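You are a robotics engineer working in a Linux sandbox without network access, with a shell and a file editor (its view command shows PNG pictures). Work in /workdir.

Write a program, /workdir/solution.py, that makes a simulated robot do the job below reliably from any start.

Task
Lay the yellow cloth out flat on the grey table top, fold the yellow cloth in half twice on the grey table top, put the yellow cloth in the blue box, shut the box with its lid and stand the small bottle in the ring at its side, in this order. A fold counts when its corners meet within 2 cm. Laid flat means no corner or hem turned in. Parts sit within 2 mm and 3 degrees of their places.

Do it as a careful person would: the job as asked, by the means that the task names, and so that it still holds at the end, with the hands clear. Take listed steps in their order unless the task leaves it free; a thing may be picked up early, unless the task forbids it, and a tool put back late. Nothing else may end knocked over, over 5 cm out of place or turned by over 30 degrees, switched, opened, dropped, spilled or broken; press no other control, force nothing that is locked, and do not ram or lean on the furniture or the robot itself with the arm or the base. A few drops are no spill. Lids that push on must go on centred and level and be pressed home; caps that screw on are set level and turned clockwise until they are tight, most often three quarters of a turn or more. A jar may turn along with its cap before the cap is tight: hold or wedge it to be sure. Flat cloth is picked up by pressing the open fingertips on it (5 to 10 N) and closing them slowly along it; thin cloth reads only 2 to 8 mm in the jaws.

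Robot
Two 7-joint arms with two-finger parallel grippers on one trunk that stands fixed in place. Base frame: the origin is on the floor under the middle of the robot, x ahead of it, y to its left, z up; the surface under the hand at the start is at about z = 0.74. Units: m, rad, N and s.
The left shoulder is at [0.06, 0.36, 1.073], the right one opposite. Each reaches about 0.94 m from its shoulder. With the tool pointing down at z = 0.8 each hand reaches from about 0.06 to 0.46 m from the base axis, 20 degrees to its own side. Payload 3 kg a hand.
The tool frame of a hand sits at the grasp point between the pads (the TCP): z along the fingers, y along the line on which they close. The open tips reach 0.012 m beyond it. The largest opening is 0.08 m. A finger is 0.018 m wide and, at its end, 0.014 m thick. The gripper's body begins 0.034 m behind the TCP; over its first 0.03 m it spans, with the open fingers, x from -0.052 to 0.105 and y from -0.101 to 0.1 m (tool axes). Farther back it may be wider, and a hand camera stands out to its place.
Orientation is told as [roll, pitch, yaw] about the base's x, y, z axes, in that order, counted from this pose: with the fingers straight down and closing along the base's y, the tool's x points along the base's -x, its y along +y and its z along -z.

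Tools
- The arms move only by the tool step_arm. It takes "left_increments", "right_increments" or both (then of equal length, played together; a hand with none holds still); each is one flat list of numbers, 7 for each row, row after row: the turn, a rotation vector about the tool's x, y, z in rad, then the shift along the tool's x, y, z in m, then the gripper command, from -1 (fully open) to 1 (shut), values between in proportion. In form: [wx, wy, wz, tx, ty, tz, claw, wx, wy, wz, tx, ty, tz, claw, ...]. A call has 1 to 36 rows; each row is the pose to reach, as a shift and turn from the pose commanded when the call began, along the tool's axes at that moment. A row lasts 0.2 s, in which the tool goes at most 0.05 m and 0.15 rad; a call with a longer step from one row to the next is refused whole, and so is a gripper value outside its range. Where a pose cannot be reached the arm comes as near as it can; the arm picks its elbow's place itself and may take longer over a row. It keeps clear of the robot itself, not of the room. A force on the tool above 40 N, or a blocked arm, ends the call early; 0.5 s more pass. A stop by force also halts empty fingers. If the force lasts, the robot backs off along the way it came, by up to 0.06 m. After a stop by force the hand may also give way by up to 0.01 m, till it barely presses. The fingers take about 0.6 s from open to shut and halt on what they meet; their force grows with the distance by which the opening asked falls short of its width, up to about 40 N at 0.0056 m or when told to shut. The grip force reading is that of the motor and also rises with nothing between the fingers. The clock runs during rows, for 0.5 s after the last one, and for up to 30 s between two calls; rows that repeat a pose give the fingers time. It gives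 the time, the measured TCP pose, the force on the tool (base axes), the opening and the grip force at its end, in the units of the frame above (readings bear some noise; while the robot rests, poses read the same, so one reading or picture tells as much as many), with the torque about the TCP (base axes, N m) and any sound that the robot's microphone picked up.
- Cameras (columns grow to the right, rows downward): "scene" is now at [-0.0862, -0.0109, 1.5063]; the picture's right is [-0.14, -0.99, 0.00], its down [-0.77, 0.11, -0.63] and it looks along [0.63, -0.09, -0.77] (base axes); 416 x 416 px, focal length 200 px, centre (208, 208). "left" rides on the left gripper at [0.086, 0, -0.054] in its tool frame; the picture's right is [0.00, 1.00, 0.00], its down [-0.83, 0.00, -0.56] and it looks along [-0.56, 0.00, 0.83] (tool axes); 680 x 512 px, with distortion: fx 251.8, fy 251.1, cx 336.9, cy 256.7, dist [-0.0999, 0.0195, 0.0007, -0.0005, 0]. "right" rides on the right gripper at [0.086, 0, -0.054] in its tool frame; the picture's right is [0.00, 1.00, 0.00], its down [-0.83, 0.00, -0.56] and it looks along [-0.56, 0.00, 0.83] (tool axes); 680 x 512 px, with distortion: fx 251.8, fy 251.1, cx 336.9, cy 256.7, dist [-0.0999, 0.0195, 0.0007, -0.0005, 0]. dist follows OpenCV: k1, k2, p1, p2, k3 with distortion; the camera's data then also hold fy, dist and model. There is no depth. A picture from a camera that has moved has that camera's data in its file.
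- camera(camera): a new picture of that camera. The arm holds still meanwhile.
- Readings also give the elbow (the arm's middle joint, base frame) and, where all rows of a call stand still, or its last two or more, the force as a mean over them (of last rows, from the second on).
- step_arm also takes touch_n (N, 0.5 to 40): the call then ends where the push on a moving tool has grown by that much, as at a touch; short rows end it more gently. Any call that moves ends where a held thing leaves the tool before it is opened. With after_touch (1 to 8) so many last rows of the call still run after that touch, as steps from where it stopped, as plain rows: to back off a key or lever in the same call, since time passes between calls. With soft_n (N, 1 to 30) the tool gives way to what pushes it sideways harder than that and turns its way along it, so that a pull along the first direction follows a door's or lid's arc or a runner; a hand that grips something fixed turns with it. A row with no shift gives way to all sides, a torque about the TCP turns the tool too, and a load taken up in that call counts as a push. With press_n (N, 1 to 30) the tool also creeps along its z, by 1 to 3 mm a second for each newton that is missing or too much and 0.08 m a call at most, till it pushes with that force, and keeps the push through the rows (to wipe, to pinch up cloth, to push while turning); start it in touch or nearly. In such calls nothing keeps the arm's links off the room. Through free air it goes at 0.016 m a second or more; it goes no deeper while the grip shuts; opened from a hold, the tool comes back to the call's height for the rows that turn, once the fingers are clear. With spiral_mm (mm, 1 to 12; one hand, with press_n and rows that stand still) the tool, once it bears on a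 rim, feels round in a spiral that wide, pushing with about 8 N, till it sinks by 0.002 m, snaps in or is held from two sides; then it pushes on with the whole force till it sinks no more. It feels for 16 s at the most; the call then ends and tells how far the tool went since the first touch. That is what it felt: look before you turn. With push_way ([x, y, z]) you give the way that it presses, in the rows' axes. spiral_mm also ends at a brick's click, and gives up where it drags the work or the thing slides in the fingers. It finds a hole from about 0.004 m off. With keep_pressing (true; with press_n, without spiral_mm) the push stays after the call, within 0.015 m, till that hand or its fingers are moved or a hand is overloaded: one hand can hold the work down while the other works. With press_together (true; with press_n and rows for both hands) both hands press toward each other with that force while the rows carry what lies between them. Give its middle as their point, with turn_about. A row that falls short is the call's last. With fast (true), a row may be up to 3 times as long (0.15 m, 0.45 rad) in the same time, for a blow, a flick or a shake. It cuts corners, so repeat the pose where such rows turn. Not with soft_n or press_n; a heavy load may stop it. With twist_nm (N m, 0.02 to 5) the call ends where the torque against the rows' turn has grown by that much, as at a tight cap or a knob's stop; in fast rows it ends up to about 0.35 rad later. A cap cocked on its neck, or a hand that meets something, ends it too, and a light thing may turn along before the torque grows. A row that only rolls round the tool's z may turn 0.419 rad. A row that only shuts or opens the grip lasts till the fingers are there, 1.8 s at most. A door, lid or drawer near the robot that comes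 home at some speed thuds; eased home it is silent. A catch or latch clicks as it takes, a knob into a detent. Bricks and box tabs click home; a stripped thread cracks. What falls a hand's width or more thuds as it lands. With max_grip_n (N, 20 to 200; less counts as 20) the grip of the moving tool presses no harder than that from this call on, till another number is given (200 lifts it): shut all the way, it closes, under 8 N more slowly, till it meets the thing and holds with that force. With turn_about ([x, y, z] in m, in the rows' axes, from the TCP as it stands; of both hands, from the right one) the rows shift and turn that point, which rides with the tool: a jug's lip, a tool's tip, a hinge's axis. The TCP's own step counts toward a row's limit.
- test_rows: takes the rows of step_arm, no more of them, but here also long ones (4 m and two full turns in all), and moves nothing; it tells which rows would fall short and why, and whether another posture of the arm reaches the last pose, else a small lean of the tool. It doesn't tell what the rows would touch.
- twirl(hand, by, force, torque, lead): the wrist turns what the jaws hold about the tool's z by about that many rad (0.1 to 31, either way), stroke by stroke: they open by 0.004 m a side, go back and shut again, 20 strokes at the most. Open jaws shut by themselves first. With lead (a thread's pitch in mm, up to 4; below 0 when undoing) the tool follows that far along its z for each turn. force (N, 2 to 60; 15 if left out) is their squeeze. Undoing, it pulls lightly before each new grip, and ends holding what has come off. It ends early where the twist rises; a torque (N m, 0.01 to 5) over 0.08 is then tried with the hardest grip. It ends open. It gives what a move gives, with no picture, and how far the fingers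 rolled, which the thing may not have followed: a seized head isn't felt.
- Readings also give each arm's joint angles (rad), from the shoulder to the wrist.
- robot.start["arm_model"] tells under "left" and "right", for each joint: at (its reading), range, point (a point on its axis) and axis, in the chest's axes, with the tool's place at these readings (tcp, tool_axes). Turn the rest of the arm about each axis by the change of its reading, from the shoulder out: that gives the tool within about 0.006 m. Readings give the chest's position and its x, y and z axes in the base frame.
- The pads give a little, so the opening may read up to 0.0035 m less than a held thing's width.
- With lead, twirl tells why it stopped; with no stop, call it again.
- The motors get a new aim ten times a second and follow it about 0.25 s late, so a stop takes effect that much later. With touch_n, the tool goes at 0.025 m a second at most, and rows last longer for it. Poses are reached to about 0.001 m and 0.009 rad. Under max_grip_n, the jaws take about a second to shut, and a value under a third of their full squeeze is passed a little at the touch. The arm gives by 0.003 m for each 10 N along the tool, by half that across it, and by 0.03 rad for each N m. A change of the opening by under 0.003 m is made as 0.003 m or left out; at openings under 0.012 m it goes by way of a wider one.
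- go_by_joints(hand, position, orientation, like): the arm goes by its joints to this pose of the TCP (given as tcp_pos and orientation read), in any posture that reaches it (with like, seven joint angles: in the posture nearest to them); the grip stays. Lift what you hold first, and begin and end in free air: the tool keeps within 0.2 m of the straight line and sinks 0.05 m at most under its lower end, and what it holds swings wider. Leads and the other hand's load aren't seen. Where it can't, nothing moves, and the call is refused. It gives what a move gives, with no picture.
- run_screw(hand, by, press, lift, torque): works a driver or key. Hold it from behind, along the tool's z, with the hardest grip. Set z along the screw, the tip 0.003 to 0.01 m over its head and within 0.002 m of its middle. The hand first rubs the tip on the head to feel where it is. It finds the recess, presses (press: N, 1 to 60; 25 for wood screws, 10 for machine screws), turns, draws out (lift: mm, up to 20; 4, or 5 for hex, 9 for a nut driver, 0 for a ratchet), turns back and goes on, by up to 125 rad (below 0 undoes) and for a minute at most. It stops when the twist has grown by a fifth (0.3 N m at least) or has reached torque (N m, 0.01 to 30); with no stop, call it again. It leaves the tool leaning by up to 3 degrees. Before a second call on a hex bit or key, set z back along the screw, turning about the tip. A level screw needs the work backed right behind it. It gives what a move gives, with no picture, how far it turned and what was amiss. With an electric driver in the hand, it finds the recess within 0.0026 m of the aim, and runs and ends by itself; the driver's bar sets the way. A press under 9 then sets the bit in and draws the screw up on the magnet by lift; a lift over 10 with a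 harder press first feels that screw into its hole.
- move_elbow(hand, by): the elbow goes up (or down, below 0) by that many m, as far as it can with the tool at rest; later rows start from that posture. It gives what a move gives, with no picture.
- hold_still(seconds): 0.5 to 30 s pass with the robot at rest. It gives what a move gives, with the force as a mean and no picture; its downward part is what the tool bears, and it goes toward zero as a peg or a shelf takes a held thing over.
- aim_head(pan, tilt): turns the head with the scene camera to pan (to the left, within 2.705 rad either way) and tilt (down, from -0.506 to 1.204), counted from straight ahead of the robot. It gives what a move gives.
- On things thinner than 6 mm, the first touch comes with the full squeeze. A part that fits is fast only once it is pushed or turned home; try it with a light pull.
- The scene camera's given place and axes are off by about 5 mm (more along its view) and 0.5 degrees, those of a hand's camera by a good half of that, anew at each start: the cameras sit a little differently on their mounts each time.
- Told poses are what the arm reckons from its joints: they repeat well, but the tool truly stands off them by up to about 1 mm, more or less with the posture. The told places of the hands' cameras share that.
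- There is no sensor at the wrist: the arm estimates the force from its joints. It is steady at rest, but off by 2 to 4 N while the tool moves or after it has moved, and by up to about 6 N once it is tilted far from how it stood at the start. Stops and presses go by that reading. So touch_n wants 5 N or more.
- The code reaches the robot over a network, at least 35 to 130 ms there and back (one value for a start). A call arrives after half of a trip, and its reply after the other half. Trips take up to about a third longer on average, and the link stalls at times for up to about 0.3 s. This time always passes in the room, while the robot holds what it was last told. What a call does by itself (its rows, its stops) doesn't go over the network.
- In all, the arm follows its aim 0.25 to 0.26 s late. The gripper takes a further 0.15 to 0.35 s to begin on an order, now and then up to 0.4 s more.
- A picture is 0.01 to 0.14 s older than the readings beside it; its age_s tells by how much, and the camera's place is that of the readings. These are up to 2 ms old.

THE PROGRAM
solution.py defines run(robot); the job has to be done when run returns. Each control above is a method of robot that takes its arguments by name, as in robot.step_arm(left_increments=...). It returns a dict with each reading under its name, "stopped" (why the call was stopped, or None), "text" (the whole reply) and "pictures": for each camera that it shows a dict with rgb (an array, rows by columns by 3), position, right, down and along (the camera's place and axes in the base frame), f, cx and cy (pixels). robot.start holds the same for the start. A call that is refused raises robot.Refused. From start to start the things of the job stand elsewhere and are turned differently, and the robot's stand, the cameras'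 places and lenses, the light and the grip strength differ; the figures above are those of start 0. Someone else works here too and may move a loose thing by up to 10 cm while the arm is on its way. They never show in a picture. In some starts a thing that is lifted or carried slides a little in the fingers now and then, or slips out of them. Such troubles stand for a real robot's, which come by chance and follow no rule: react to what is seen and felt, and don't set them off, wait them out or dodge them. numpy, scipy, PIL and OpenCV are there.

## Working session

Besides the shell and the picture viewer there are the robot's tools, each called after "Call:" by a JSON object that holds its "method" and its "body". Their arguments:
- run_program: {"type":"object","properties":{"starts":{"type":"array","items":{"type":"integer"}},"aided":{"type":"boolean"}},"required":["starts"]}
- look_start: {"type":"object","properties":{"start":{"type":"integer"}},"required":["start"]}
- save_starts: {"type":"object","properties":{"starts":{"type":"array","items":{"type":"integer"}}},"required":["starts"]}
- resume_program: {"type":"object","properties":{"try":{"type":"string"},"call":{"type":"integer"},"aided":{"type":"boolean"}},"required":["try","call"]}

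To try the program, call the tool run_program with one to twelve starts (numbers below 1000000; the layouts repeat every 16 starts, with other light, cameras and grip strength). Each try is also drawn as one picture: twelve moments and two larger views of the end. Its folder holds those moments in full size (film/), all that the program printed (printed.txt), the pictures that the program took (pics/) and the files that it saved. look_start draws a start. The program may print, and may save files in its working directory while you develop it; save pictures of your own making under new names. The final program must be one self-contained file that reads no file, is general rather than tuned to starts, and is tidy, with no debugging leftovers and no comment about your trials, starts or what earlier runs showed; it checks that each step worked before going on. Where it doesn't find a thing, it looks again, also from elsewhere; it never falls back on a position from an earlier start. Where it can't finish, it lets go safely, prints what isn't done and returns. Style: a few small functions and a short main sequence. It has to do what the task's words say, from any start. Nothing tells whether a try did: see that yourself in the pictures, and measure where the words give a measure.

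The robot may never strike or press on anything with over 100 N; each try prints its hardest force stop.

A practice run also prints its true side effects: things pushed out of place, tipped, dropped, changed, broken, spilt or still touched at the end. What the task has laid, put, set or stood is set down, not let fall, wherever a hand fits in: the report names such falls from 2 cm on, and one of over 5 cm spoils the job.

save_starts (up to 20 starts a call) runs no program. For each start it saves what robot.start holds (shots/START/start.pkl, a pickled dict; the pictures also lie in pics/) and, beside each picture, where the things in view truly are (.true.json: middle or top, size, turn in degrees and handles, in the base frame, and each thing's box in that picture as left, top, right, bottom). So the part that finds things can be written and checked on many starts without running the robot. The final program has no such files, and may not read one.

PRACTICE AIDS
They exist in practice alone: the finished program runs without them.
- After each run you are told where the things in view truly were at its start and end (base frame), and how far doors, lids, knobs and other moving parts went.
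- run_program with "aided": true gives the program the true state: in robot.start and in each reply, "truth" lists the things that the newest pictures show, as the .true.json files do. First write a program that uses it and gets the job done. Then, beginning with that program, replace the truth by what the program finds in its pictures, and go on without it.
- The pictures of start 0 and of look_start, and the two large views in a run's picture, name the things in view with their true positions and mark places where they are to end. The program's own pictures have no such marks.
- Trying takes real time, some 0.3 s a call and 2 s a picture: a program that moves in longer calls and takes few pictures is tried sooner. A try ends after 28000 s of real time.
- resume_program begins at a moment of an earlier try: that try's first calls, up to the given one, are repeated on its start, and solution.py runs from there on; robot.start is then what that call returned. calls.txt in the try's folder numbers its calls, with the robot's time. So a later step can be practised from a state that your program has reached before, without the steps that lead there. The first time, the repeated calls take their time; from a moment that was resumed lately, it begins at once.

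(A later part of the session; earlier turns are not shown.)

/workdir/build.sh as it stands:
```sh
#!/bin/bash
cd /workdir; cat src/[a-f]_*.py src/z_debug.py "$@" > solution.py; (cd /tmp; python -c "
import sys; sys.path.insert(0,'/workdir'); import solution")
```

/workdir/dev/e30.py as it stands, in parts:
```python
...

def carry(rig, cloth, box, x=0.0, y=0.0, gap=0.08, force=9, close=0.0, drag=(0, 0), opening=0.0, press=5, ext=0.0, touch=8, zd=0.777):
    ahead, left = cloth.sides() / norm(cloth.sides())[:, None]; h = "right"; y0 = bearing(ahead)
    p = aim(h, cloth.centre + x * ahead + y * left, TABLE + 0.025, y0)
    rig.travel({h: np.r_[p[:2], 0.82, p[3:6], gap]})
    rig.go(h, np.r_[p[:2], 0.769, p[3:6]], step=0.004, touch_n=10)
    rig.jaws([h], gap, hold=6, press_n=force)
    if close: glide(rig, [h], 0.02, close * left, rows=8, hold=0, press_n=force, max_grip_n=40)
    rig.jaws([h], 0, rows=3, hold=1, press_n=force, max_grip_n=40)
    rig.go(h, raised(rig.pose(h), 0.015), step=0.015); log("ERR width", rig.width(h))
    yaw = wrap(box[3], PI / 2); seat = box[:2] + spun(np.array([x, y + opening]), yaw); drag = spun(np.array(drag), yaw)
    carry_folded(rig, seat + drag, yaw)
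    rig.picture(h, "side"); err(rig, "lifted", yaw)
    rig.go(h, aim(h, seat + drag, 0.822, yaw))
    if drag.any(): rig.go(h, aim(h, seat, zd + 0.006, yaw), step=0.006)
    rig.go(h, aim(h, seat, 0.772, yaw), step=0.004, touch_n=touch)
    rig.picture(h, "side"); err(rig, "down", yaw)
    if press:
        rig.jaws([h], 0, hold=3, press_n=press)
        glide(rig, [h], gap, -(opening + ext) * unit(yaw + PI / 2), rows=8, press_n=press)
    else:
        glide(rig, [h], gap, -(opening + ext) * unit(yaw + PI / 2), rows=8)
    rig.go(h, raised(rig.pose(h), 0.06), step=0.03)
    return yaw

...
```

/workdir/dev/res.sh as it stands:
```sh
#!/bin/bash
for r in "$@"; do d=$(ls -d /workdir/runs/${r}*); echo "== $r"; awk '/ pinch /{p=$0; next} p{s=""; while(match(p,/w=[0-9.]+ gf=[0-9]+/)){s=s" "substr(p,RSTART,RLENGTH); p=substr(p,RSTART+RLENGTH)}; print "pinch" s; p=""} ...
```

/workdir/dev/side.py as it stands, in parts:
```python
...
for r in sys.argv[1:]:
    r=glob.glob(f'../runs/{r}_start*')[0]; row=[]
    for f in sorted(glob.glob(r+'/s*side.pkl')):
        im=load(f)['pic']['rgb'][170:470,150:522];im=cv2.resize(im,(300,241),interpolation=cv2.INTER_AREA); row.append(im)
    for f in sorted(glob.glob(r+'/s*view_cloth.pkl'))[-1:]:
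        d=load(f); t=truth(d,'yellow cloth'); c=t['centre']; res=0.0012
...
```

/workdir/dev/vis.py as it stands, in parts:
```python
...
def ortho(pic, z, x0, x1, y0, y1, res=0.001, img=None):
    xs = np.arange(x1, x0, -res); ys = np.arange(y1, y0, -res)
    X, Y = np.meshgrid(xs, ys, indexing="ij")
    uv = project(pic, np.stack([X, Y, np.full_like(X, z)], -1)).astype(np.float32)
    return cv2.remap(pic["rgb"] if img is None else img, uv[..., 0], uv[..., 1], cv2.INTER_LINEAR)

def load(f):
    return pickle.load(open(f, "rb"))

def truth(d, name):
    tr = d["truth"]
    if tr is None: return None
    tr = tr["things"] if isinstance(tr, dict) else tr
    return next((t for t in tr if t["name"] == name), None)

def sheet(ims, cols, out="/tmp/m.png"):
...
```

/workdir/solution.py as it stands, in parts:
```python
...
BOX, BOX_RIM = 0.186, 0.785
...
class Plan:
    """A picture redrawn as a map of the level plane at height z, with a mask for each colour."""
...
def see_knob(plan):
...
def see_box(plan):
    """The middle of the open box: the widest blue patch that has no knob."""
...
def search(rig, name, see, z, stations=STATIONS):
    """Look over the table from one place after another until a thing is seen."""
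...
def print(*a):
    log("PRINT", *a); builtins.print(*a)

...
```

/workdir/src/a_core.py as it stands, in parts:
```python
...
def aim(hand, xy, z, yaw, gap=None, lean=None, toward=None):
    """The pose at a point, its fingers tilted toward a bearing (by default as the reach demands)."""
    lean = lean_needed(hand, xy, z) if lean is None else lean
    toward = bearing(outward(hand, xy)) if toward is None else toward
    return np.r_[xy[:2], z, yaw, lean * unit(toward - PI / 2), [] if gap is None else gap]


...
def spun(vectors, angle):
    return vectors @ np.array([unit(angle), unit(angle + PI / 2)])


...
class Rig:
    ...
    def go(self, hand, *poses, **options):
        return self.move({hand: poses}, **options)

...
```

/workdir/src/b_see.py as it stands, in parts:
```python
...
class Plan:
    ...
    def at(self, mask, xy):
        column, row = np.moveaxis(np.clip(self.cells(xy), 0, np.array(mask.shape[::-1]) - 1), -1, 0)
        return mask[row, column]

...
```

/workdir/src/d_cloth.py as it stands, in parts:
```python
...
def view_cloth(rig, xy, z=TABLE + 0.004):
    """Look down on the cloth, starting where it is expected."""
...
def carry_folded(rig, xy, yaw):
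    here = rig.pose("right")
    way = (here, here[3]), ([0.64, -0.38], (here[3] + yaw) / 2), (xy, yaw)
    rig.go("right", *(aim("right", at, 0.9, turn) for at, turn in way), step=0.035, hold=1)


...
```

Call:
{"method": "resume_program", "body": {"try": "080_start7", "call": 120, "aided": true}}

```text
start 7: the program ran to its end; ended at 296 s after 20 calls; force stops 0; side effects: none; picture: runs/081_start7/film.png
truly, at the start (base frame, m): yellow cloth middle [0.542, -0.427, 0.755], its own corners [[0.513, -0.442, 0.743], [0.546, -0.55, 0.745], [0.654, -0.518, 0.743], [0.613, -0.342, 0.743]], 46% lying open; grey table top top [0.597, -0.203, 0.74], turned 90.0 degrees; cloth box top [0.365, -0.699, 0.744], turned -85.0 degrees; blue box middle [0.367, -0.717, 0.762], turned -85.0 degrees; blue lid middle [0.641, -0.644, 0.757], turned -12.0 degrees; small bottle middle [0.575, -0.817, 0.787], turned 84.0 degrees; folded orange t-shirt middle [0.449, -0.165, 0.771], turned -89.0 degrees; folded orange t-shirt middle [0.452, -0.16, 0.75], turned -91.0 degrees; orange t-shirt middle [0.474, 0.234, 0.766], its own corners (two of the hem, then the upper outer ends) [[0.492, 0.227, 0.741], [0.458, 0.285, 0.741], [0.436, 0.321, 0.745], [0.54, 0.161, 0.741]], the middle of its top edge [0.474, 0.349, 0.741], 24% lying open
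truly, at the end (base frame, m): yellow cloth middle [0.367, -0.678, 0.763], its own corners [[0.42, -0.625, 0.752], [0.418, -0.62, 0.747], [0.432, -0.619, 0.763], [0.425, -0.606, 0.755]], 22% lying open; grey table top top [0.597, -0.203, 0.74], turned 90.0 degrees; cloth box top [0.365, -0.699, 0.744], turned -85.0 degrees; blue box middle [0.367, -0.717, 0.762], turned -85.0 degrees; blue lid middle [0.641, -0.644, 0.757], turned -12.0 degrees; small bottle middle [0.575, -0.817, 0.787], turned 84.0 degrees; orange t-shirt middle [0.474, 0.234, 0.766], its own corners (two of the hem, then the upper outer ends) [[0.492, 0.227, 0.741], [0.458, 0.285, 0.741], [0.436, 0.321, 0.745], [0.54, 0.161, 0.741]], the middle of its top edge [0.474, 0.349, 0.741], 24% lying open
```

Call:
{"method": "resume_program", "body": {"try": "080_start7", "call": 120, "aided": true}}

```text
start 7: the program ran to its end; ended at 298 s after 21 calls; force stops 0; side effects: none; picture: runs/082_start7/film.png
truly, at the start (base frame, m): yellow cloth middle [0.542, -0.427, 0.755], its own corners [[0.513, -0.442, 0.743], [0.546, -0.55, 0.745], [0.654, -0.518, 0.743], [0.613, -0.342, 0.743]], 46% lying open; grey table top top [0.597, -0.203, 0.74], turned 90.0 degrees; cloth box top [0.365, -0.699, 0.744], turned -85.0 degrees; blue box middle [0.367, -0.717, 0.762], turned -85.0 degrees; blue lid middle [0.641, -0.644, 0.757], turned -12.0 degrees; small bottle middle [0.575, -0.817, 0.787], turned 84.0 degrees; folded orange t-shirt middle [0.449, -0.165, 0.771], turned -89.0 degrees; folded orange t-shirt middle [0.452, -0.16, 0.75], turned -91.0 degrees; orange t-shirt middle [0.474, 0.234, 0.766], its own corners (two of the hem, then the upper outer ends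) [[0.492, 0.227, 0.741], [0.458, 0.285, 0.741], [0.436, 0.321, 0.745], [0.54, 0.161, 0.741]], the middle of its top edge [0.474, 0.349, 0.741], 24% lying open
truly, at the end (base frame, m): yellow cloth middle [0.366, -0.678, 0.764], its own corners [[0.423, -0.63, 0.752], [0.418, -0.622, 0.747], [0.432, -0.622, 0.762], [0.429, -0.61, 0.755]], 21% lying open; grey table top top [0.597, -0.203, 0.74], turned 90.0 degrees; cloth box top [0.365, -0.699, 0.744], turned -85.0 degrees; blue box middle [0.367, -0.717, 0.762], turned -85.0 degrees; blue lid middle [0.641, -0.644, 0.757], turned -12.0 degrees; small bottle middle [0.575, -0.817, 0.787], turned 84.0 degrees; orange t-shirt middle [0.474, 0.234, 0.766], its own corners (two of the hem, then the upper outer ends) [[0.492, 0.227, 0.741], [0.458, 0.285, 0.741], [0.436, 0.321, 0.745], [0.54, 0.161, 0.741]], the middle of its top edge [0.474, 0.349, 0.741], 24% lying open
```

Call:
{"method": "resume_program", "body": {"try": "080_start7", "call": 120, "aided": true}}

```text
start 7: the program ran to its end; ended at 296 s after 20 calls; force stops 0; side effects: none; picture: runs/083_start7/film.png
truly, at the start (base frame, m): yellow cloth middle [0.542, -0.427, 0.755], its own corners [[0.513, -0.442, 0.743], [0.546, -0.55, 0.745], [0.654, -0.518, 0.743], [0.613, -0.342, 0.743]], 46% lying open; grey table top top [0.597, -0.203, 0.74], turned 90.0 degrees; cloth box top [0.365, -0.699, 0.744], turned -85.0 degrees; blue box middle [0.367, -0.717, 0.762], turned -85.0 degrees; blue lid middle [0.641, -0.644, 0.757], turned -12.0 degrees; small bottle middle [0.575, -0.817, 0.787], turned 84.0 degrees; folded orange t-shirt middle [0.449, -0.165, 0.771], turned -89.0 degrees; folded orange t-shirt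 middle [0.452, -0.16, 0.75], turned -91.0 degrees; orange t-shirt middle [0.474, 0.234, 0.766], its own corners (two of the hem, then the upper outer ends) [[0.492, 0.227, 0.741], [0.458, 0.285, 0.741], [0.436, 0.321, 0.745], [0.54, 0.161, 0.741]], the middle of its top edge [0.474, 0.349, 0.741], 24% lying open
truly, at the end (base frame, m): yellow cloth middle [0.366, -0.676, 0.763], its own corners [[0.418, -0.621, 0.752], [0.416, -0.619, 0.747], [0.429, -0.618, 0.763], [0.424, -0.606, 0.756]], 22% lying open; grey table top top [0.597, -0.203, 0.74], turned 90.0 degrees; cloth box top [0.365, -0.699, 0.744], turned -85.0 degrees; blue box middle [0.367, -0.717, 0.762], turned -85.0 degrees; blue lid middle [0.641, -0.644, 0.757], turned -12.0 degrees; small bottle middle [0.575, -0.817, 0.787], turned 84.0 degrees; orange t-shirt middle [0.474, 0.234, 0.766], its own corners (two of the hem, then the upper outer ends) [[0.492, 0.227, 0.741], [0.458, 0.285, 0.741], [0.436, 0.321, 0.745], [0.54, 0.161, 0.741]], the middle of its top edge [0.474, 0.349, 0.741], 24% lying open
```

Call:
{"method": "resume_program", "body": {"try": "080_start7", "call": 120, "aided": true}}

```text
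start 7: the program ran to its end; ended at 296 s after 20 calls; force stops 0; side effects: none; picture: runs/084_start7/film.png
truly, at the start (base frame, m): yellow cloth middle [0.542, -0.427, 0.755], its own corners [[0.513, -0.442, 0.743], [0.546, -0.55, 0.745], [0.654, -0.518, 0.743], [0.613, -0.342, 0.743]], 46% lying open; grey table top top [0.597, -0.203, 0.74], turned 90.0 degrees; cloth box top [0.365, -0.699, 0.744], turned -85.0 degrees; blue box middle [0.367, -0.717, 0.762], turned -85.0 degrees; blue lid middle [0.641, -0.644, 0.757], turned -12.0 degrees; small bottle middle [0.575, -0.817, 0.787], turned 84.0 degrees; folded orange t-shirt middle [0.449, -0.165, 0.771], turned -89.0 degrees; folded orange t-shirt middle [0.452, -0.16, 0.75], turned -91.0 degrees; orange t-shirt middle [0.474, 0.234, 0.766], its own corners (two of the hem, then the upper outer ends) [[0.492, 0.227, 0.741], [0.458, 0.285, 0.741], [0.436, 0.321, 0.745], [0.54, 0.161, 0.741]], the middle of its top edge [0.474, 0.349, 0.741], 24% lying open
truly, at the end (base frame, m): yellow cloth middle [0.366, -0.667, 0.767], its own corners [[0.424, -0.629, 0.755], [0.424, -0.634, 0.751], [0.433, -0.617, 0.766], [0.428, -0.61, 0.747]], 19% lying open; grey table top top [0.597, -0.203, 0.74], turned 90.0 degrees; cloth box top [0.365, -0.699, 0.744], turned -85.0 degrees; blue box middle [0.367, -0.717, 0.762], turned -85.0 degrees; blue lid middle [0.641, -0.644, 0.757], turned -12.0 degrees; small bottle middle [0.575, -0.817, 0.787], turned 84.0 degrees; orange t-shirt middle [0.474, 0.234, 0.766], its own corners (two of the hem, then the upper outer ends) [[0.492, 0.227, 0.741], [0.458, 0.285, 0.741], [0.436, 0.321, 0.745], [0.54, 0.161, 0.741]], the middle of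 its top edge [0.474, 0.349, 0.741], 24% lying open
```

```bash
cd /workdir; dev/res.sh 081 082 083 084
```

```text
== 081
VARIANT dict(opening=0.03, drag=(0.01,0.02))
ERR pack [12 0 22] [9 16 10] [0 0 8] [0 0 3] max 18.0
ERR width 0.0202
ERR lifted [8 22 144] [7 12 114] [1 2 124] [-1 -2 106] max 26.0
ERR down [9 10 26] [5 15 8] [1 -3 12] [-1 3 7] max 18.0
measures [0.1678 0.1134] [0.0183 0.0091 0.0132 0.0211] 0.0165 1854 373
ERR after [13 2 23] [7 16 15] [1 -3 12] [-1 3 7] max 20.0
== 082
VARIANT dict(opening=0.03, drag=(0.01,0.02), close=0.03)
ERR pack [12 0 22] [9 16 10] [0 0 8] [0 0 3] max 18.0
ERR width 0.0209
ERR lifted [8 20 140] [7 14 114] [1 3 124] [-1 -3 104] max 25.0
ERR down [7 8 25] [7 14 9] [3 -4 12] [-3 4 7] max 19.0
measures [0.1697 0.1144] [0.0187 0.0109 0.0159 0.0229] 0.0166 1529 498
ERR after [12 3 22] [10 15 15] [2 -4 12] [-2 4 7] max 21.0
== 083
VARIANT dict(opening=0.03, drag=(0.01,0.02), force=15)
ERR pack [12 0 22] [9 16 10] [0 0 8] [0 0 3] max 18.0
ERR width 0.0193
ERR lifted [9 20 134] [9 13 105] [1 3 113] [-1 -3 101] max 25.0
ERR down [10 5 25] [6 13 25] [1 -1 12] [-1 1 7] max 15.0
measures [0.1698 0.115 ] [0.0191 0.0113 0.0143 0.0246] 0.0166 1395 420
ERR after [12 1 23] [8 13 16] [1 -1 12] [-1 1 7] max 16.0
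== 084
VARIANT dict(opening=0.02, drag=(0.0,0.015), x=0.02, y=0.015)
ERR pack [12 0 22] [9 16 10] [0 0 8] [0 0 3] max 18.0
ERR width 0.0191
ERR lifted [3 17 149] [7 15 127] [-1 4 134] [1 -4 125] max 21.0
ERR down [3 12 33] [5 16 18] [0 2 23] [0 -2 19] max 18.0
measures [0.172 0.101] [0.0149 0.017 0.021 0.0149] 0.0143 792 147
ERR after [10 14 26] [6 21 7] [0 2 15] [0 -2 11] max 24.0
```

```bash
cd /workdir/dev && cat > ca.sh <<'E'
#!/bin/bash
# ca.sh runs : side shots and final top view
cd /workdir/dev; python - "$@" <<'P'
from vis import *
import sys
ims=[]
for r in sys.argv[1:]:
    r=glob.glob(f'../runs/{r}_start*')[0]
    for f in sorted(glob.glob(r+'/s*side.pkl'))[-1:]:
        im=load(f)['pic']['rgb'][60:440,100:570]; im=cv2.resize(im,(322,260),interpolation=cv2.INTER_AREA); ims.append(im)
    d=load(sorted(glob.glob(r+'/s*view_cloth.pkl'))[-1]); t=truth(d,'yellow cloth'); c=t['centre']; res=0.00085
    box=(c[0]-.11,c[0]+.11,c[1]-.11,c[1]+.11); im=ortho(d['pic'],0.755,*box,res).copy()
    cv2.putText(im,r[8:],(2,12),0,.42,(0,255,0)); ims.append(im)
sheet([cv2.convertScaleAbs(i,alpha=min(2.0,200/np.percentile(i[...,0],90))) for i in ims],4)
P
E
chmod +x ca.sh; ./ca.sh 081 082 083 084
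```

```text
(no output)
```

View /tmp/m.png

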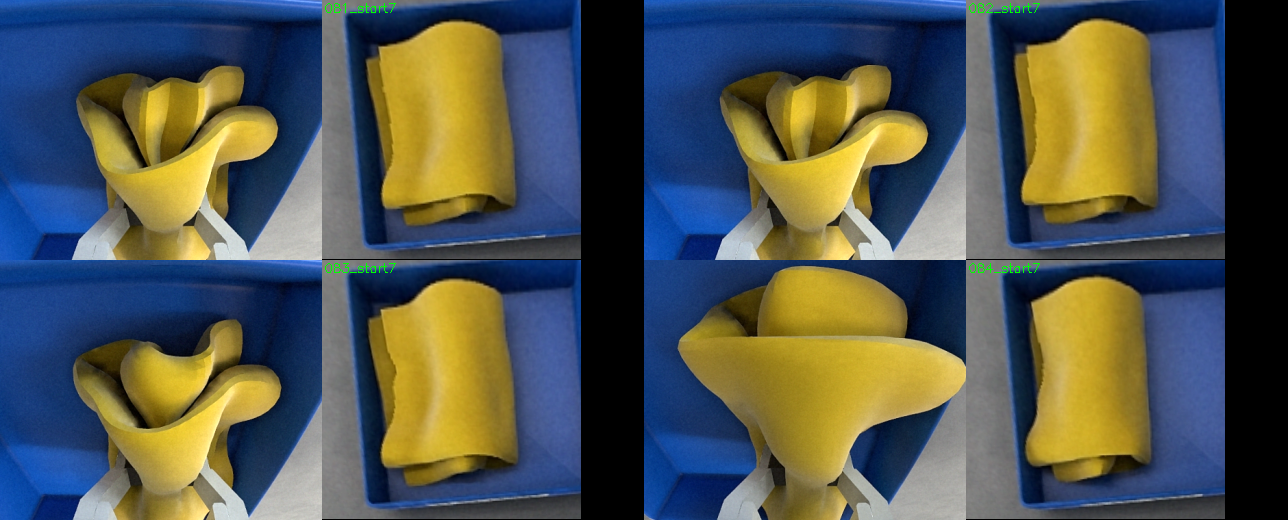

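```bash
cd /workdir; cat > /tmp/queue <<'E'
dict(opening=0.025, drag=(0.01,0.04), y=-0.022, force=15)
dict(opening=0.02, drag=(0.005,0.008), force=15)
dict(opening=0.015, drag=(0.01,0.025), y=-0.015, force=15, press=9)
E
```

```text
(no output)
```

Call:
{"method": "resume_program", "body": {"try": "080_start7", "call": 120, "aided": true}}

```text
start 7: the program ran to its end; ended at 296 s after 20 calls; force stops 0; side effects: none; picture: runs/085_start7/film.png
truly, at the start (base frame, m): yellow cloth middle [0.542, -0.427, 0.755], its own corners [[0.513, -0.442, 0.743], [0.546, -0.55, 0.745], [0.654, -0.518, 0.743], [0.613, -0.342, 0.743]], 46% lying open; grey table top top [0.597, -0.203, 0.74], turned 90.0 degrees; cloth box top [0.365, -0.699, 0.744], turned -85.0 degrees; blue box middle [0.367, -0.717, 0.762], turned -85.0 degrees; blue lid middle [0.641, -0.644, 0.757], turned -12.0 degrees; small bottle middle [0.575, -0.817, 0.787], turned 84.0 degrees; folded orange t-shirt middle [0.449, -0.165, 0.771], turned -89.0 degrees; folded orange t-shirt middle [0.452, -0.16, 0.75], turned -91.0 degrees; orange t-shirt middle [0.474, 0.234, 0.766], its own corners (two of the hem, then the upper outer ends) [[0.492, 0.227, 0.741], [0.458, 0.285, 0.741], [0.436, 0.321, 0.745], [0.54, 0.161, 0.741]], the middle of its top edge [0.474, 0.349, 0.741], 24% lying open
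truly, at the end (base frame, m): yellow cloth middle [0.37, -0.694, 0.761], its own corners [[0.414, -0.629, 0.747], [0.421, -0.668, 0.747], [0.434, -0.628, 0.77], [0.421, -0.613, 0.747]], 25% lying open; grey table top top [0.597, -0.203, 0.74], turned 90.0 degrees; cloth box top [0.365, -0.699, 0.744], turned -85.0 degrees; blue box middle [0.367, -0.717, 0.762], turned -85.0 degrees; blue lid middle [0.641, -0.644, 0.757], turned -12.0 degrees; small bottle middle [0.575, -0.817, 0.787], turned 84.0 degrees; orange t-shirt middle [0.474, 0.234, 0.766], its own corners (two of the hem, then the upper outer ends) [[0.492, 0.227, 0.741], [0.458, 0.285, 0.741], [0.436, 0.321, 0.745], [0.54, 0.161, 0.741]], the middle of its top edge [0.474, 0.349, 0.741], 24% lying open
```

Call:
{"method": "resume_program", "body": {"try": "080_start7", "call": 120, "aided": true}}

```text
start 7: the program ran to its end; ended at 297 s after 20 calls; force stops 0; side effects: none; picture: runs/086_start7/film.png
truly, at the start (base frame, m): yellow cloth middle [0.542, -0.427, 0.755], its own corners [[0.513, -0.442, 0.743], [0.546, -0.55, 0.745], [0.654, -0.518, 0.743], [0.613, -0.342, 0.743]], 46% lying open; grey table top top [0.597, -0.203, 0.74], turned 90.0 degrees; cloth box top [0.365, -0.699, 0.744], turned -85.0 degrees; blue box middle [0.367, -0.717, 0.762], turned -85.0 degrees; blue lid middle [0.641, -0.644, 0.757], turned -12.0 degrees; small bottle middle [0.575, -0.817, 0.787], turned 84.0 degrees; folded orange t-shirt middle [0.449, -0.165, 0.771], turned -89.0 degrees; folded orange t-shirt middle [0.452, -0.16, 0.75], turned -91.0 degrees; orange t-shirt middle [0.474, 0.234, 0.766], its own corners (two of the hem, then the upper outer ends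) [[0.492, 0.227, 0.741], [0.458, 0.285, 0.741], [0.436, 0.321, 0.745], [0.54, 0.161, 0.741]], the middle of its top edge [0.474, 0.349, 0.741], 24% lying open
truly, at the end (base frame, m): yellow cloth middle [0.367, -0.678, 0.765], its own corners [[0.415, -0.62, 0.748], [0.409, -0.658, 0.747], [0.429, -0.615, 0.769], [0.425, -0.606, 0.747]], 23% lying open; grey table top top [0.597, -0.203, 0.74], turned 90.0 degrees; cloth box top [0.365, -0.699, 0.744], turned -85.0 degrees; blue box middle [0.367, -0.717, 0.762], turned -85.0 degrees; blue lid middle [0.641, -0.644, 0.757], turned -12.0 degrees; small bottle middle [0.575, -0.817, 0.787], turned 84.0 degrees; orange t-shirt middle [0.474, 0.234, 0.766], its own corners (two of the hem, then the upper outer ends) [[0.492, 0.227, 0.741], [0.458, 0.285, 0.741], [0.436, 0.321, 0.745], [0.54, 0.161, 0.741]], the middle of its top edge [0.474, 0.349, 0.741], 24% lying open
```

Call:
{"method": "resume_program", "body": {"try": "080_start7", "call": 120, "aided": true}}

```text
start 7: the program ran to its end; ended at 296 s after 20 calls; force stops 0; side effects: none; picture: runs/087_start7/film.png
truly, at the start (base frame, m): yellow cloth middle [0.542, -0.427, 0.755], its own corners [[0.513, -0.442, 0.743], [0.546, -0.55, 0.745], [0.654, -0.518, 0.743], [0.613, -0.342, 0.743]], 46% lying open; grey table top top [0.597, -0.203, 0.74], turned 90.0 degrees; cloth box top [0.365, -0.699, 0.744], turned -85.0 degrees; blue box middle [0.367, -0.717, 0.762], turned -85.0 degrees; blue lid middle [0.641, -0.644, 0.757], turned -12.0 degrees; small bottle middle [0.575, -0.817, 0.787], turned 84.0 degrees; folded orange t-shirt middle [0.449, -0.165, 0.771], turned -89.0 degrees; folded orange t-shirt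 middle [0.452, -0.16, 0.75], turned -91.0 degrees; orange t-shirt middle [0.474, 0.234, 0.766], its own corners (two of the hem, then the upper outer ends) [[0.492, 0.227, 0.741], [0.458, 0.285, 0.741], [0.436, 0.321, 0.745], [0.54, 0.161, 0.741]], the middle of its top edge [0.474, 0.349, 0.741], 24% lying open
truly, at the end (base frame, m): yellow cloth middle [0.371, -0.698, 0.758], its own corners [[0.418, -0.629, 0.747], [0.417, -0.657, 0.746], [0.433, -0.627, 0.767], [0.426, -0.614, 0.747]], 27% lying open; grey table top top [0.597, -0.203, 0.74], turned 90.0 degrees; cloth box top [0.365, -0.699, 0.744], turned -85.0 degrees; blue box middle [0.367, -0.717, 0.762], turned -85.0 degrees; blue lid middle [0.641, -0.644, 0.757], turned -12.0 degrees; small bottle middle [0.575, -0.817, 0.787], turned 84.0 degrees; orange t-shirt middle [0.474, 0.234, 0.766], its own corners (two of the hem, then the upper outer ends) [[0.492, 0.227, 0.741], [0.458, 0.285, 0.741], [0.436, 0.321, 0.745], [0.54, 0.161, 0.741]], the middle of its top edge [0.474, 0.349, 0.741], 24% lying open
```

```bash
cd /workdir; dev/res.sh 085 086 087; dev/ca.sh 085 086 087
```

```text
== 085
VARIANT dict(opening=0.025, drag=(0.01,0.04), y=-0.022, force=15)
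ERR pack [12 0 22] [9 16 10] [0 0 8] [0 0 3] max 18.0
ERR width 0.0189
ERR lifted [18 38 111] [12 16 79] [3 8 89] [-3 -8 72] max 50.0
ERR down [16 19 31] [6 34 7] [-3 20 8] [3 -20 6] max 54.0
measures [0.1576 0.1363] [0.0155 0.008 0.0109 0.0149] 0.0192 1040 76
ERR after [18 19 30] [7 35 7] [-2 20 7] [2 -20 7] max 55.0
== 086
VARIANT dict(opening=0.02, drag=(0.005,0.008), force=15)
ERR pack [12 0 22] [9 16 10] [0 0 8] [0 0 3] max 18.0
ERR width 0.0193
ERR lifted [7 20 135] [8 13 107] [1 4 114] [-1 -4 102] max 26.0
ERR down [8 24 25] [6 32 7] [-1 17 8] [1 -17 7] max 49.0
measures [0.1662 0.1254] [0.0204 0.0062 0.0144 0.0205] 0.0176 822 97
ERR after [19 22 29] [16 32 7] [5 19 8] [-5 -19 7] max 54.0
== 087
VARIANT dict(opening=0.015, drag=(0.01,0.025), y=-0.015, force=15, press=9)
ERR pack [12 0 22] [9 16 10] [0 0 8] [0 0 3] max 18.0
ERR width 0.0182
ERR lifted [8 28 127] [10 15 96] [2 6 104] [-2 -6 92] max 36.0
ERR down [11 17 26] [8 28 7] [0 14 8] [0 -14 7] max 42.0
measures [0.1482 0.1457] [0.0112 0.0058 0.0069 0.0116] 0.02 880 0
ERR after [17 15 27] [11 28 7] [2 14 7] [-2 -14 6] max 44.0
```

View /tmp/m.png

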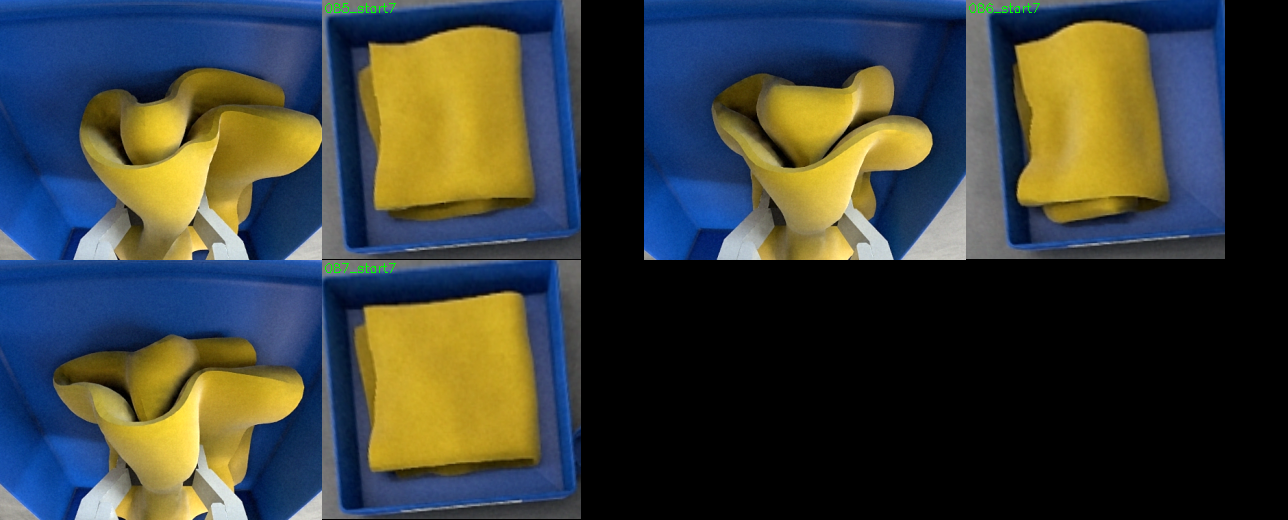

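```bash
cd /workdir; python - <<'E'
p='dev/e30.py'; s=open(p).read()
s=s.replace("touch=8, zd=0.777):","touch=8, zd=0.777, path=None):")
s=s.replace("    carry_folded(rig, seat + drag, yaw)\n","    at = lambda s, ahead=0: box[:2] + spun(np.array([x + ahead, s]), yaw)\n    carry_folded(rig, at(path[0][0], *path[0][2:]) if path else seat + drag, yaw)\n")
s=s.replace("    rig.go(h, aim(h, seat + drag, 0.822, yaw))\n","""    if path:
        rig.go(h, aim(h, at(path[0][0], *path[0][2:]), path[0][1], yaw))
        rig.go(h, *(aim(h, at(s, *a), z, yaw) for s, z, *a in path[1:]), aim(h, seat, 0.783, yaw), step=0.008)
    else: rig.go(h, aim(h, seat + drag, 0.822, yaw))
""")
open(p,'w').write(s)
E
./build.sh dev/e30.py; cat > /tmp/queue <<'E'
dict(opening=0.015, y=-0.015, force=15, press=9, path=[(0.085,0.825),(0.045,0.805),(0.03,0.786)])
dict(opening=0.015, y=-0.015, force=15, press=9, path=[(0.05,0.812,0.012),(0.025,0.802,0.005)])
dict(opening=0.015, y=-0.007, force=15, press=9, path=[(0.085,0.825),(0.045,0.805),(0.03,0.786)])
E
```

```text
(no output)
```

Call:
{"method": "resume_program", "body": {"try": "080_start7", "call": 120, "aided": true}}

```text
start 7: the program ran to its end; ended at 299 s after 20 calls; force stops 0; side effects: none; picture: runs/088_start7/film.png
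truly, at the start (base frame, m): yellow cloth middle [0.542, -0.427, 0.755], its own corners [[0.513, -0.442, 0.743], [0.546, -0.55, 0.745], [0.654, -0.518, 0.743], [0.613, -0.342, 0.743]], 46% lying open; grey table top top [0.597, -0.203, 0.74], turned 90.0 degrees; cloth box top [0.365, -0.699, 0.744], turned -85.0 degrees; blue box middle [0.367, -0.717, 0.762], turned -85.0 degrees; blue lid middle [0.641, -0.644, 0.757], turned -12.0 degrees; small bottle middle [0.575, -0.817, 0.787], turned 84.0 degrees; folded orange t-shirt middle [0.449, -0.165, 0.771], turned -89.0 degrees; folded orange t-shirt middle [0.452, -0.16, 0.75], turned -91.0 degrees; orange t-shirt middle [0.474, 0.234, 0.766], its own corners (two of the hem, then the upper outer ends) [[0.492, 0.227, 0.741], [0.458, 0.285, 0.741], [0.436, 0.321, 0.745], [0.54, 0.161, 0.741]], the middle of its top edge [0.474, 0.349, 0.741], 24% lying open
truly, at the end (base frame, m): yellow cloth middle [0.369, -0.7, 0.756], its own corners [[0.422, -0.632, 0.751], [0.409, -0.628, 0.747], [0.433, -0.634, 0.768], [0.426, -0.615, 0.754]], 28% lying open; grey table top top [0.597, -0.203, 0.74], turned 90.0 degrees; cloth box top [0.365, -0.699, 0.744], turned -85.0 degrees; blue box middle [0.367, -0.717, 0.762], turned -85.0 degrees; blue lid middle [0.641, -0.644, 0.757], turned -12.0 degrees; small bottle middle [0.575, -0.817, 0.787], turned 84.0 degrees; orange t-shirt middle [0.474, 0.234, 0.766], its own corners (two of the hem, then the upper outer ends) [[0.492, 0.227, 0.741], [0.458, 0.285, 0.741], [0.436, 0.321, 0.745], [0.54, 0.161, 0.741]], the middle of its top edge [0.474, 0.349, 0.741], 24% lying open
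```

Call:
{"method": "resume_program", "body": {"try": "080_start7", "call": 120, "aided": true}}

```text
start 7: the program ran to its end; ended at 297 s after 20 calls; force stops 0; side effects: none; picture: runs/089_start7/film.png
truly, at the start (base frame, m): yellow cloth middle [0.542, -0.427, 0.755], its own corners [[0.513, -0.442, 0.743], [0.546, -0.55, 0.745], [0.654, -0.518, 0.743], [0.613, -0.342, 0.743]], 46% lying open; grey table top top [0.597, -0.203, 0.74], turned 90.0 degrees; cloth box top [0.365, -0.699, 0.744], turned -85.0 degrees; blue box middle [0.367, -0.717, 0.762], turned -85.0 degrees; blue lid middle [0.641, -0.644, 0.757], turned -12.0 degrees; small bottle middle [0.575, -0.817, 0.787], turned 84.0 degrees; folded orange t-shirt middle [0.449, -0.165, 0.771], turned -89.0 degrees; folded orange t-shirt middle [0.452, -0.16, 0.75], turned -91.0 degrees; orange t-shirt middle [0.474, 0.234, 0.766], its own corners (two of the hem, then the upper outer ends) [[0.492, 0.227, 0.741], [0.458, 0.285, 0.741], [0.436, 0.321, 0.745], [0.54, 0.161, 0.741]], the middle of its top edge [0.474, 0.349, 0.741], 24% lying open
truly, at the end (base frame, m): yellow cloth middle [0.37, -0.7, 0.756], its own corners [[0.421, -0.632, 0.751], [0.416, -0.629, 0.747], [0.432, -0.63, 0.766], [0.427, -0.616, 0.753]], 28% lying open; grey table top top [0.597, -0.203, 0.74], turned 90.0 degrees; cloth box top [0.365, -0.699, 0.744], turned -85.0 degrees; blue box middle [0.367, -0.717, 0.762], turned -85.0 degrees; blue lid middle [0.641, -0.644, 0.757], turned -12.0 degrees; small bottle middle [0.575, -0.817, 0.787], turned 84.0 degrees; orange t-shirt middle [0.474, 0.234, 0.766], its own corners (two of the hem, then the upper outer ends) [[0.492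, 0.227, 0.741], [0.458, 0.285, 0.741], [0.436, 0.321, 0.745], [0.54, 0.161, 0.741]], the middle of its top edge [0.474, 0.349, 0.741], 24% lying open
```

Call:
{"method": "resume_program", "body": {"try": "080_start7", "call": 120, "aided": true}}

```text
start 7: the program ran to its end; ended at 297 s after 20 calls; force stops 0; side effects: none; picture: runs/090_start7/film.png
truly, at the start (base frame, m): yellow cloth middle [0.542, -0.427, 0.755], its own corners [[0.513, -0.442, 0.743], [0.546, -0.55, 0.745], [0.654, -0.518, 0.743], [0.613, -0.342, 0.743]], 46% lying open; grey table top top [0.597, -0.203, 0.74], turned 90.0 degrees; cloth box top [0.365, -0.699, 0.744], turned -85.0 degrees; blue box middle [0.367, -0.717, 0.762], turned -85.0 degrees; blue lid middle [0.641, -0.644, 0.757], turned -12.0 degrees; small bottle middle [0.575, -0.817, 0.787], turned 84.0 degrees; folded orange t-shirt middle [0.449, -0.165, 0.771], turned -89.0 degrees; folded orange t-shirt middle [0.452, -0.16, 0.75], turned -91.0 degrees; orange t-shirt middle [0.474, 0.234, 0.766], its own corners (two of the hem, then the upper outer ends) [[0.492, 0.227, 0.741], [0.458, 0.285, 0.741], [0.436, 0.321, 0.745], [0.54, 0.161, 0.741]], the middle of its top edge [0.474, 0.349, 0.741], 24% lying open
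truly, at the end (base frame, m): yellow cloth middle [0.367, -0.678, 0.765], its own corners [[0.416, -0.625, 0.752], [0.416, -0.626, 0.747], [0.431, -0.622, 0.763], [0.424, -0.608, 0.753]], 20% lying open; grey table top top [0.597, -0.203, 0.74], turned 90.0 degrees; cloth box top [0.365, -0.699, 0.744], turned -85.0 degrees; blue box middle [0.367, -0.717, 0.762], turned -85.0 degrees; blue lid middle [0.641, -0.644, 0.757], turned -12.0 degrees; small bottle middle [0.575, -0.817, 0.787], turned 84.0 degrees; orange t-shirt middle [0.474, 0.234, 0.766], its own corners (two of the hem, then the upper outer ends) [[0.492, 0.227, 0.741], [0.458, 0.285, 0.741], [0.436, 0.321, 0.745], [0.54, 0.161, 0.741]], the middle of its top edge [0.474, 0.349, 0.741], 24% lying open
```

```bash
cd /workdir; dev/res.sh 088 089 090; dev/ca.sh 088 089 090
```

```text
== 088
VARIANT dict(opening=0.015, y=-0.015, force=15, press=9, path=[(0.085,0.825),(0.045,0.805),(0.03,0.786)])
ERR pack [12 0 22] [9 16 10] [0 0 8] [0 0 3] max 18.0
ERR width 0.0185
ERR lifted [12 27 121] [9 14 90] [2 4 99] [-2 -4 86] max 34.0
ERR down [18 -2 28] [13 13 16] [8 -2 11] [-8 2 9] max 27.0
measures [0.1561 0.1485] [0.0197 0.0111 0.0101 0.0138] 0.0208 1218 88
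ERR after [17 -6 28] [12 14 14] [6 -3 11] [-6 3 7] max 25.0
== 089
VARIANT dict(opening=0.015, y=-0.015, force=15, press=9, path=[(0.05,0.812,0.012),(0.025,0.802,0.005)])
ERR pack [12 0 22] [9 16 10] [0 0 8] [0 0 3] max 18.0
ERR width 0.0184
ERR lifted [9 29 125] [10 15 93] [2 5 101] [-2 -5 89] max 36.0
ERR down [12 4 25] [10 15 15] [4 -1 12] [-4 1 7] max 20.0
measures [0.1549 0.1489] [0.0194 0.0099 0.0089 0.0135] 0.0209 1465 72
ERR after [13 -1 26] [10 14 13] [2 -2 11] [-2 2 7] max 17.0
== 090
VARIANT dict(opening=0.015, y=-0.007, force=15, press=9, path=[(0.085,0.825),(0.045,0.805),(0.03,0.786)])
ERR pack [12 0 22] [9 16 10] [0 0 8] [0 0 3] max 18.0
ERR width 0.0196
ERR lifted [14 22 132] [8 12 103] [0 4 111] [0 -4 102] max 30.0
ERR down [10 8 32] [8 16 14] [0 1 15] [0 -1 7] max 19.0
measures [0.1691 0.1087] [0.019 0.013 0.0126 0.0218] 0.0152 1470 235
ERR after [15 2 23] [9 17 13] [0 0 12] [0 0 7] max 20.0
```

View /tmp/m.png

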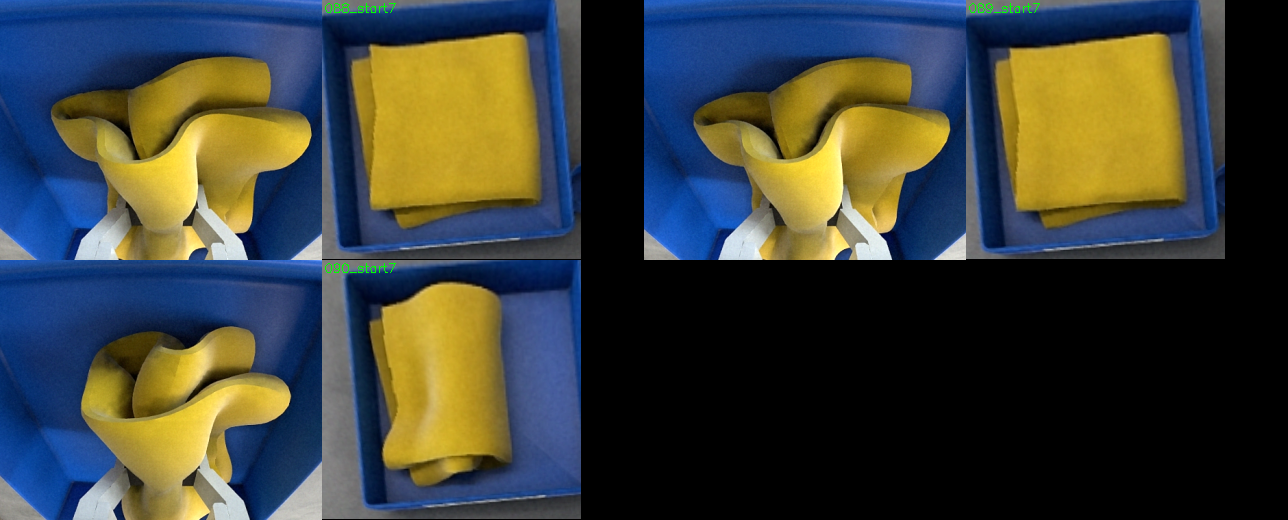

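```bash
cd /workdir; for s in 0 1 3 7; do echo == $s; awk '/^knob/{f=1} f' runs/080_start$s/log.txt | grep -E "^(knob|box|lid|high|cap|PRINT|lying)|STOP| SHORT" | head -${N:-17} | sed -E 's/ +/ /g; s/\[ /[/g; s/E=.*q=[^]]*\]//' | cut -c1-150; done
```

```text
== 0
knob [0.7448 -0.6844 0.767 ]
box [0.3747 -0.6652 0.785 -0.4346 0. 0. ] [0.0003 -0.0007 -0.0002 -0.0018 -0.0015 -0.0035] 0.8459677419354837
PRINT shut_box: the thing is no longer where it was seen
knob [0.7273 -0.6149 0.7671]
box [0.375 -0.6651 0.785 -0.4331 0. 0. ] [-0.0006 0.0009 0.0001 0.0017 0.0024 -0.0002] 0.8491935483870967
lid [0.7284 -0.6162 0.7492 -0.2818 0.0027 -0.0018] 0.7862903225806451
lid [0.3747 -0.6645 0.814 -0.4313 0.0055 0.0015] 0.7354838709677419
t=740.5 lower R [0.375 -0.665 0.807 -0.016 -0.004 0. ] F=[0.4, -0.3, -2.8] w=0.0269 gf=40  STOP stopped in row 7 (right hand): the force on the tool c
high 0.00013554511276259174
knob off [0.001 -0.0006 0.001 ]
box [0.3752 -0.6661 0.788 -0.435 0. 0. ] [-0.0004 -0.0013 0.0008 -0.0017 0.0025 -0.001 ] 0.8661290322580645
cap [0.5616 -0.7842 0.82 ] [0.2792 -0.7432] [0.3752 -0.6661 0.788 -0.435 0. 0. ]
t=783.0 lower R [0.281 -0.744 0.836 -1.569 -0.122 -0.002] F=[0.0, -0.9, -1.1] w=0.0286 gf=40  STOP stopped in row 7 (right hand): the force on the too
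t=789.6 fit_in R [0.278 -0.748 0.809 -1.568 -0.1 -0.005] F=[0.9, 0.3, -0.6] w=0.0286 gf=40  STOP stopped in row 3 (right hand): it sank and bears agai
t=799.2 lower R [0.562 -0.785 0.804 -1.568 -0.117 -0. ] F=[0.5, 0.3, -1.3] w=0.0286 gf=40  STOP stopped in row 18 (right hand): the force on the tool 
PRINT stand_bottle: stopped in row 3 (right hand): it sank and bears again, or is held from two sides
box [0.3741 -0.6691 0.788 -0.4219 0. 0. ] [-0.0002 -0.0007 -0.0002 -0.0018 -0.0002 -0.001 ] 0.8588709677419354
== 1
knob [0.7375 -0.5095 0.7666]
PRINT shut_box: the box is nowhere to be seen
knob [0.7376 -0.5093 0.7663]
PRINT shut_box: the box is nowhere to be seen
knob [0.7375 -0.5093 0.7662]
box [0.3812 -0.6672 0.785 -0.058 0. 0. ] [-0.0004 -0.0002 -0.0001 -0.0005 0.0016 0.0003] 0.9298387096774193
lid [0.7382 -0.5103 0.7488 -0.4712 0.0046 0.0018] 0.7282258064516128
lid [0.381 -0.6669 0.8144 -1.6298 0.0026 0.0029] 0.8153225806451614
t=690.7 lower R [0.382 -0.666 0.806 -0.869 -0.005 0.001] F=[-1.1, 1.8, -0.4] w=0.0275 gf=28  STOP stopped in row 8 (right hand): the force on the tool
high -0.0002917982665541219
knob off [0.0008 0.0008 -0.0004]
box [0.3814 -0.6665 0.788 -0.0568 0. 0. ] [0.0009 -0. 0.0005 0.0006 -0.0022 -0.0031] 0.9524193548387095
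cap [0.549 -0.825 0.8182] [0.3203 -0.7749] [0.3814 -0.6665 0.788 -0.0568 0. 0. ]
t=733.5 lower R [0.321 -0.775 0.808 -1.567 -0.12 -0. ] F=[-0.2, 0.8, -0.5] w=0.029 gf=29  STOP stopped in row 22 (right hand): the force on the tool c
high 0.000366879670333109
box [0.3816 -0.6666 0.788 -0.054 0. 0. ] [-0.0009 -0.0001 -0.0001 -0.0003 0.0031 -0.0002] 0.9806451612903225
PRINT stand_bottle: the ring is not in view
== 3
knob [0.7553 -0.6416 0.767 ]
box [0.4387 -0.6908 0.785 -0.1398 0. 0. ] [-0.0007 0.0003 -0.0003 0.001 0.0018 0.0014] 0.9201612903225805
lid [0.7556 -0.6433 0.7497 0.3646 0.0068 -0.0006] 0.7645161290322581
lid [0.439 -0.6896 0.8126 -0.1396 0.0006 0.0013] 0.8032258064516129
t=384.8 lower R [0.438 -0.689 0.807 -0.386 -0.002 0.003] F=[-0.4, -0.2, 1.8] w=0.027 gf=27  STOP stopped in row 8 (right hand): the force on the tool 
high 0.0007657413623194387
knob off [0. 0.0006 0.0003]
box [0.4384 -0.6904 0.788 -0.1496 0. 0. ] [0.0003 -0.0015 0.0002 -0.0044 -0.0014 -0.0006] 0.9354838709677419
cap [0.6463 -0.793 0.8192] [0.509 -0.5887] [0.4384 -0.6904 0.788 -0.1496 0. 0. ]
t=430.4 lower R [0.509 -0.589 0.808 -1.57 -0.117 0.009] F=[-2.1, 1.3, -1.0] w=0.0288 gf=27  STOP stopped in row 22 (right hand): the force on the tool
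high 0.0011360342149767666
box [0.439 -0.6906 0.788 -0.1528 0. 0. ] [-0. 0.0004 0.0004 0.001 0.0003 -0.0009] 0.936290322580645
PRINT stand_bottle: the ring is not in view
box [0.4387 -0.6909 0.788 -0.153 0. 0. ] [0.0006 0.0002 -0.0004 -0.0003 -0.0017 -0.0014] 0.9330645161290321
cap [0.5098 -0.5893 0.822 ] [0.5102 -0.5906] [0.4387 -0.6909 0.788 -0.153 0. 0. ]
PRINT All done.
== 7
knob [0.6408 -0.6464 0.767 ]
box [0.3647 -0.7005 0.785 0.0878 0. 0. ] [0.0003 -0.0002 -0.0002 -0.0013 -0.0004 -0.001 ] 0.9338709677419355
lid [0.6408 -0.6483 0.7494 -0.2085 0.003 -0.0018] 0.8201612903225806
lid [0.3642 -0.7003 0.8129 0.0832 -0.0002 -0.0001] 0.8419354838709677
t=349.9 lower R [0.364 -0.699 0.807 0.339 -0.005 0.006] F=[-1.8, 0.6, -1.5] w=0.0272 gf=25  STOP stopped in row 7 (right hand): the force on the tool 
high 0.0010426628004827077
knob off [-0.0005 -0.0001 0.0003]
box [0.3642 -0.7007 0.788 0.0939 0. 0. ] [0.0006 -0.0004 0.0002 -0.0006 -0.0017 -0.0021] 0.9491935483870966
cap [0.5742 -0.818 0.8187] [0.3199 -0.8161] [0.3642 -0.7007 0.788 0.0939 0. 0. ]
t=397.7 lower R [0.32 -0.816 0.807 -1.574 -0.12 0.004] F=[0.2, 0.2, 1.3] w=0.0288 gf=25  STOP stopped in row 23 (right hand): the force on the tool ch
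high 0.0009525959673292173
box [0.3642 -0.7007 0.788 0.0938 0. 0. ] [-0.0001 -0.0002 0. -0.0011 0.0001 0.0002] 0.9774193548387096
PRINT stand_bottle: the ring is not in view
box [0.3642 -0.7006 0.788 0.0936 0. 0. ] [0. 0.0008 0.0001 0.0027 0. 0.0001] 0.9790322580645161
PRINT stand_bottle: the ring is not in view
box [0.3641 -0.7008 0.788 0.0932 0. 0. ] [-0.0002 -0.0006 -0.0001 -0.0016 0.0005 0.0004] 0.9806451612903225
PRINT stand_bottle: the ring is not in view
```

```bash
cd /workdir/dev; ls ../runs/080_start1/ | grep -E "find_box-search" | tr '\n' ' '; python - <<'E'
import sys,os; os.chdir('/tmp'); sys.path.insert(0,'/workdir'); sys.path.insert(0,'/workdir/dev')
from solution import *
import vis,glob
ims=[]
for f in sorted(glob.glob('/workdir/runs/080_start1/s05*find_box-search.pkl'))[:4]:
    d=vis.load(f); p=Plan(d['pic'],BOX_RIM); builtins.print(f[-30:],see_box(p),see_knob(p))
    im=p.rgb.copy(); m=np.dstack([p.yellow,p.yellow,p.blue]).astype(np.uint8)*255
    ims.append(np.vstack([im[:300,:390],m[:300,:390]]))
vis.sheet(ims,4)
E
```

```text
s002_right_find_box-search.pkl s024_right_find_box-search.pkl s042_right_find_box-search.pkl s051_right_find_box-search.pkl s052_right_find_box-search.pkl s053_right_find_box-search.pkl s054_right_find_box-search.pkl s055_right_find_box-search.pkl s056_left_find_box-search.pkl s057_left_find_box-search.pkl s061_right_find_box-search.pkl s062_right_find_box-search.pkl s063_right_find_box-search.pkl s064_right_find_box-search.pkl s065_right_find_box-search.pkl s066_left_find_box-search.pkl s067_left_find_box-search.pkl s071_right_find_box-search.pkl s051_right_find_box-search.pkl None [ 0.7266 -0.5099]
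s052_right_find_box-search.pkl None [ 0.7291 -0.4912]
s053_right_find_box-search.pkl None [ 0.7204 -0.5148]
s054_right_find_box-search.pkl None [ 0.7314 -0.5155]
```

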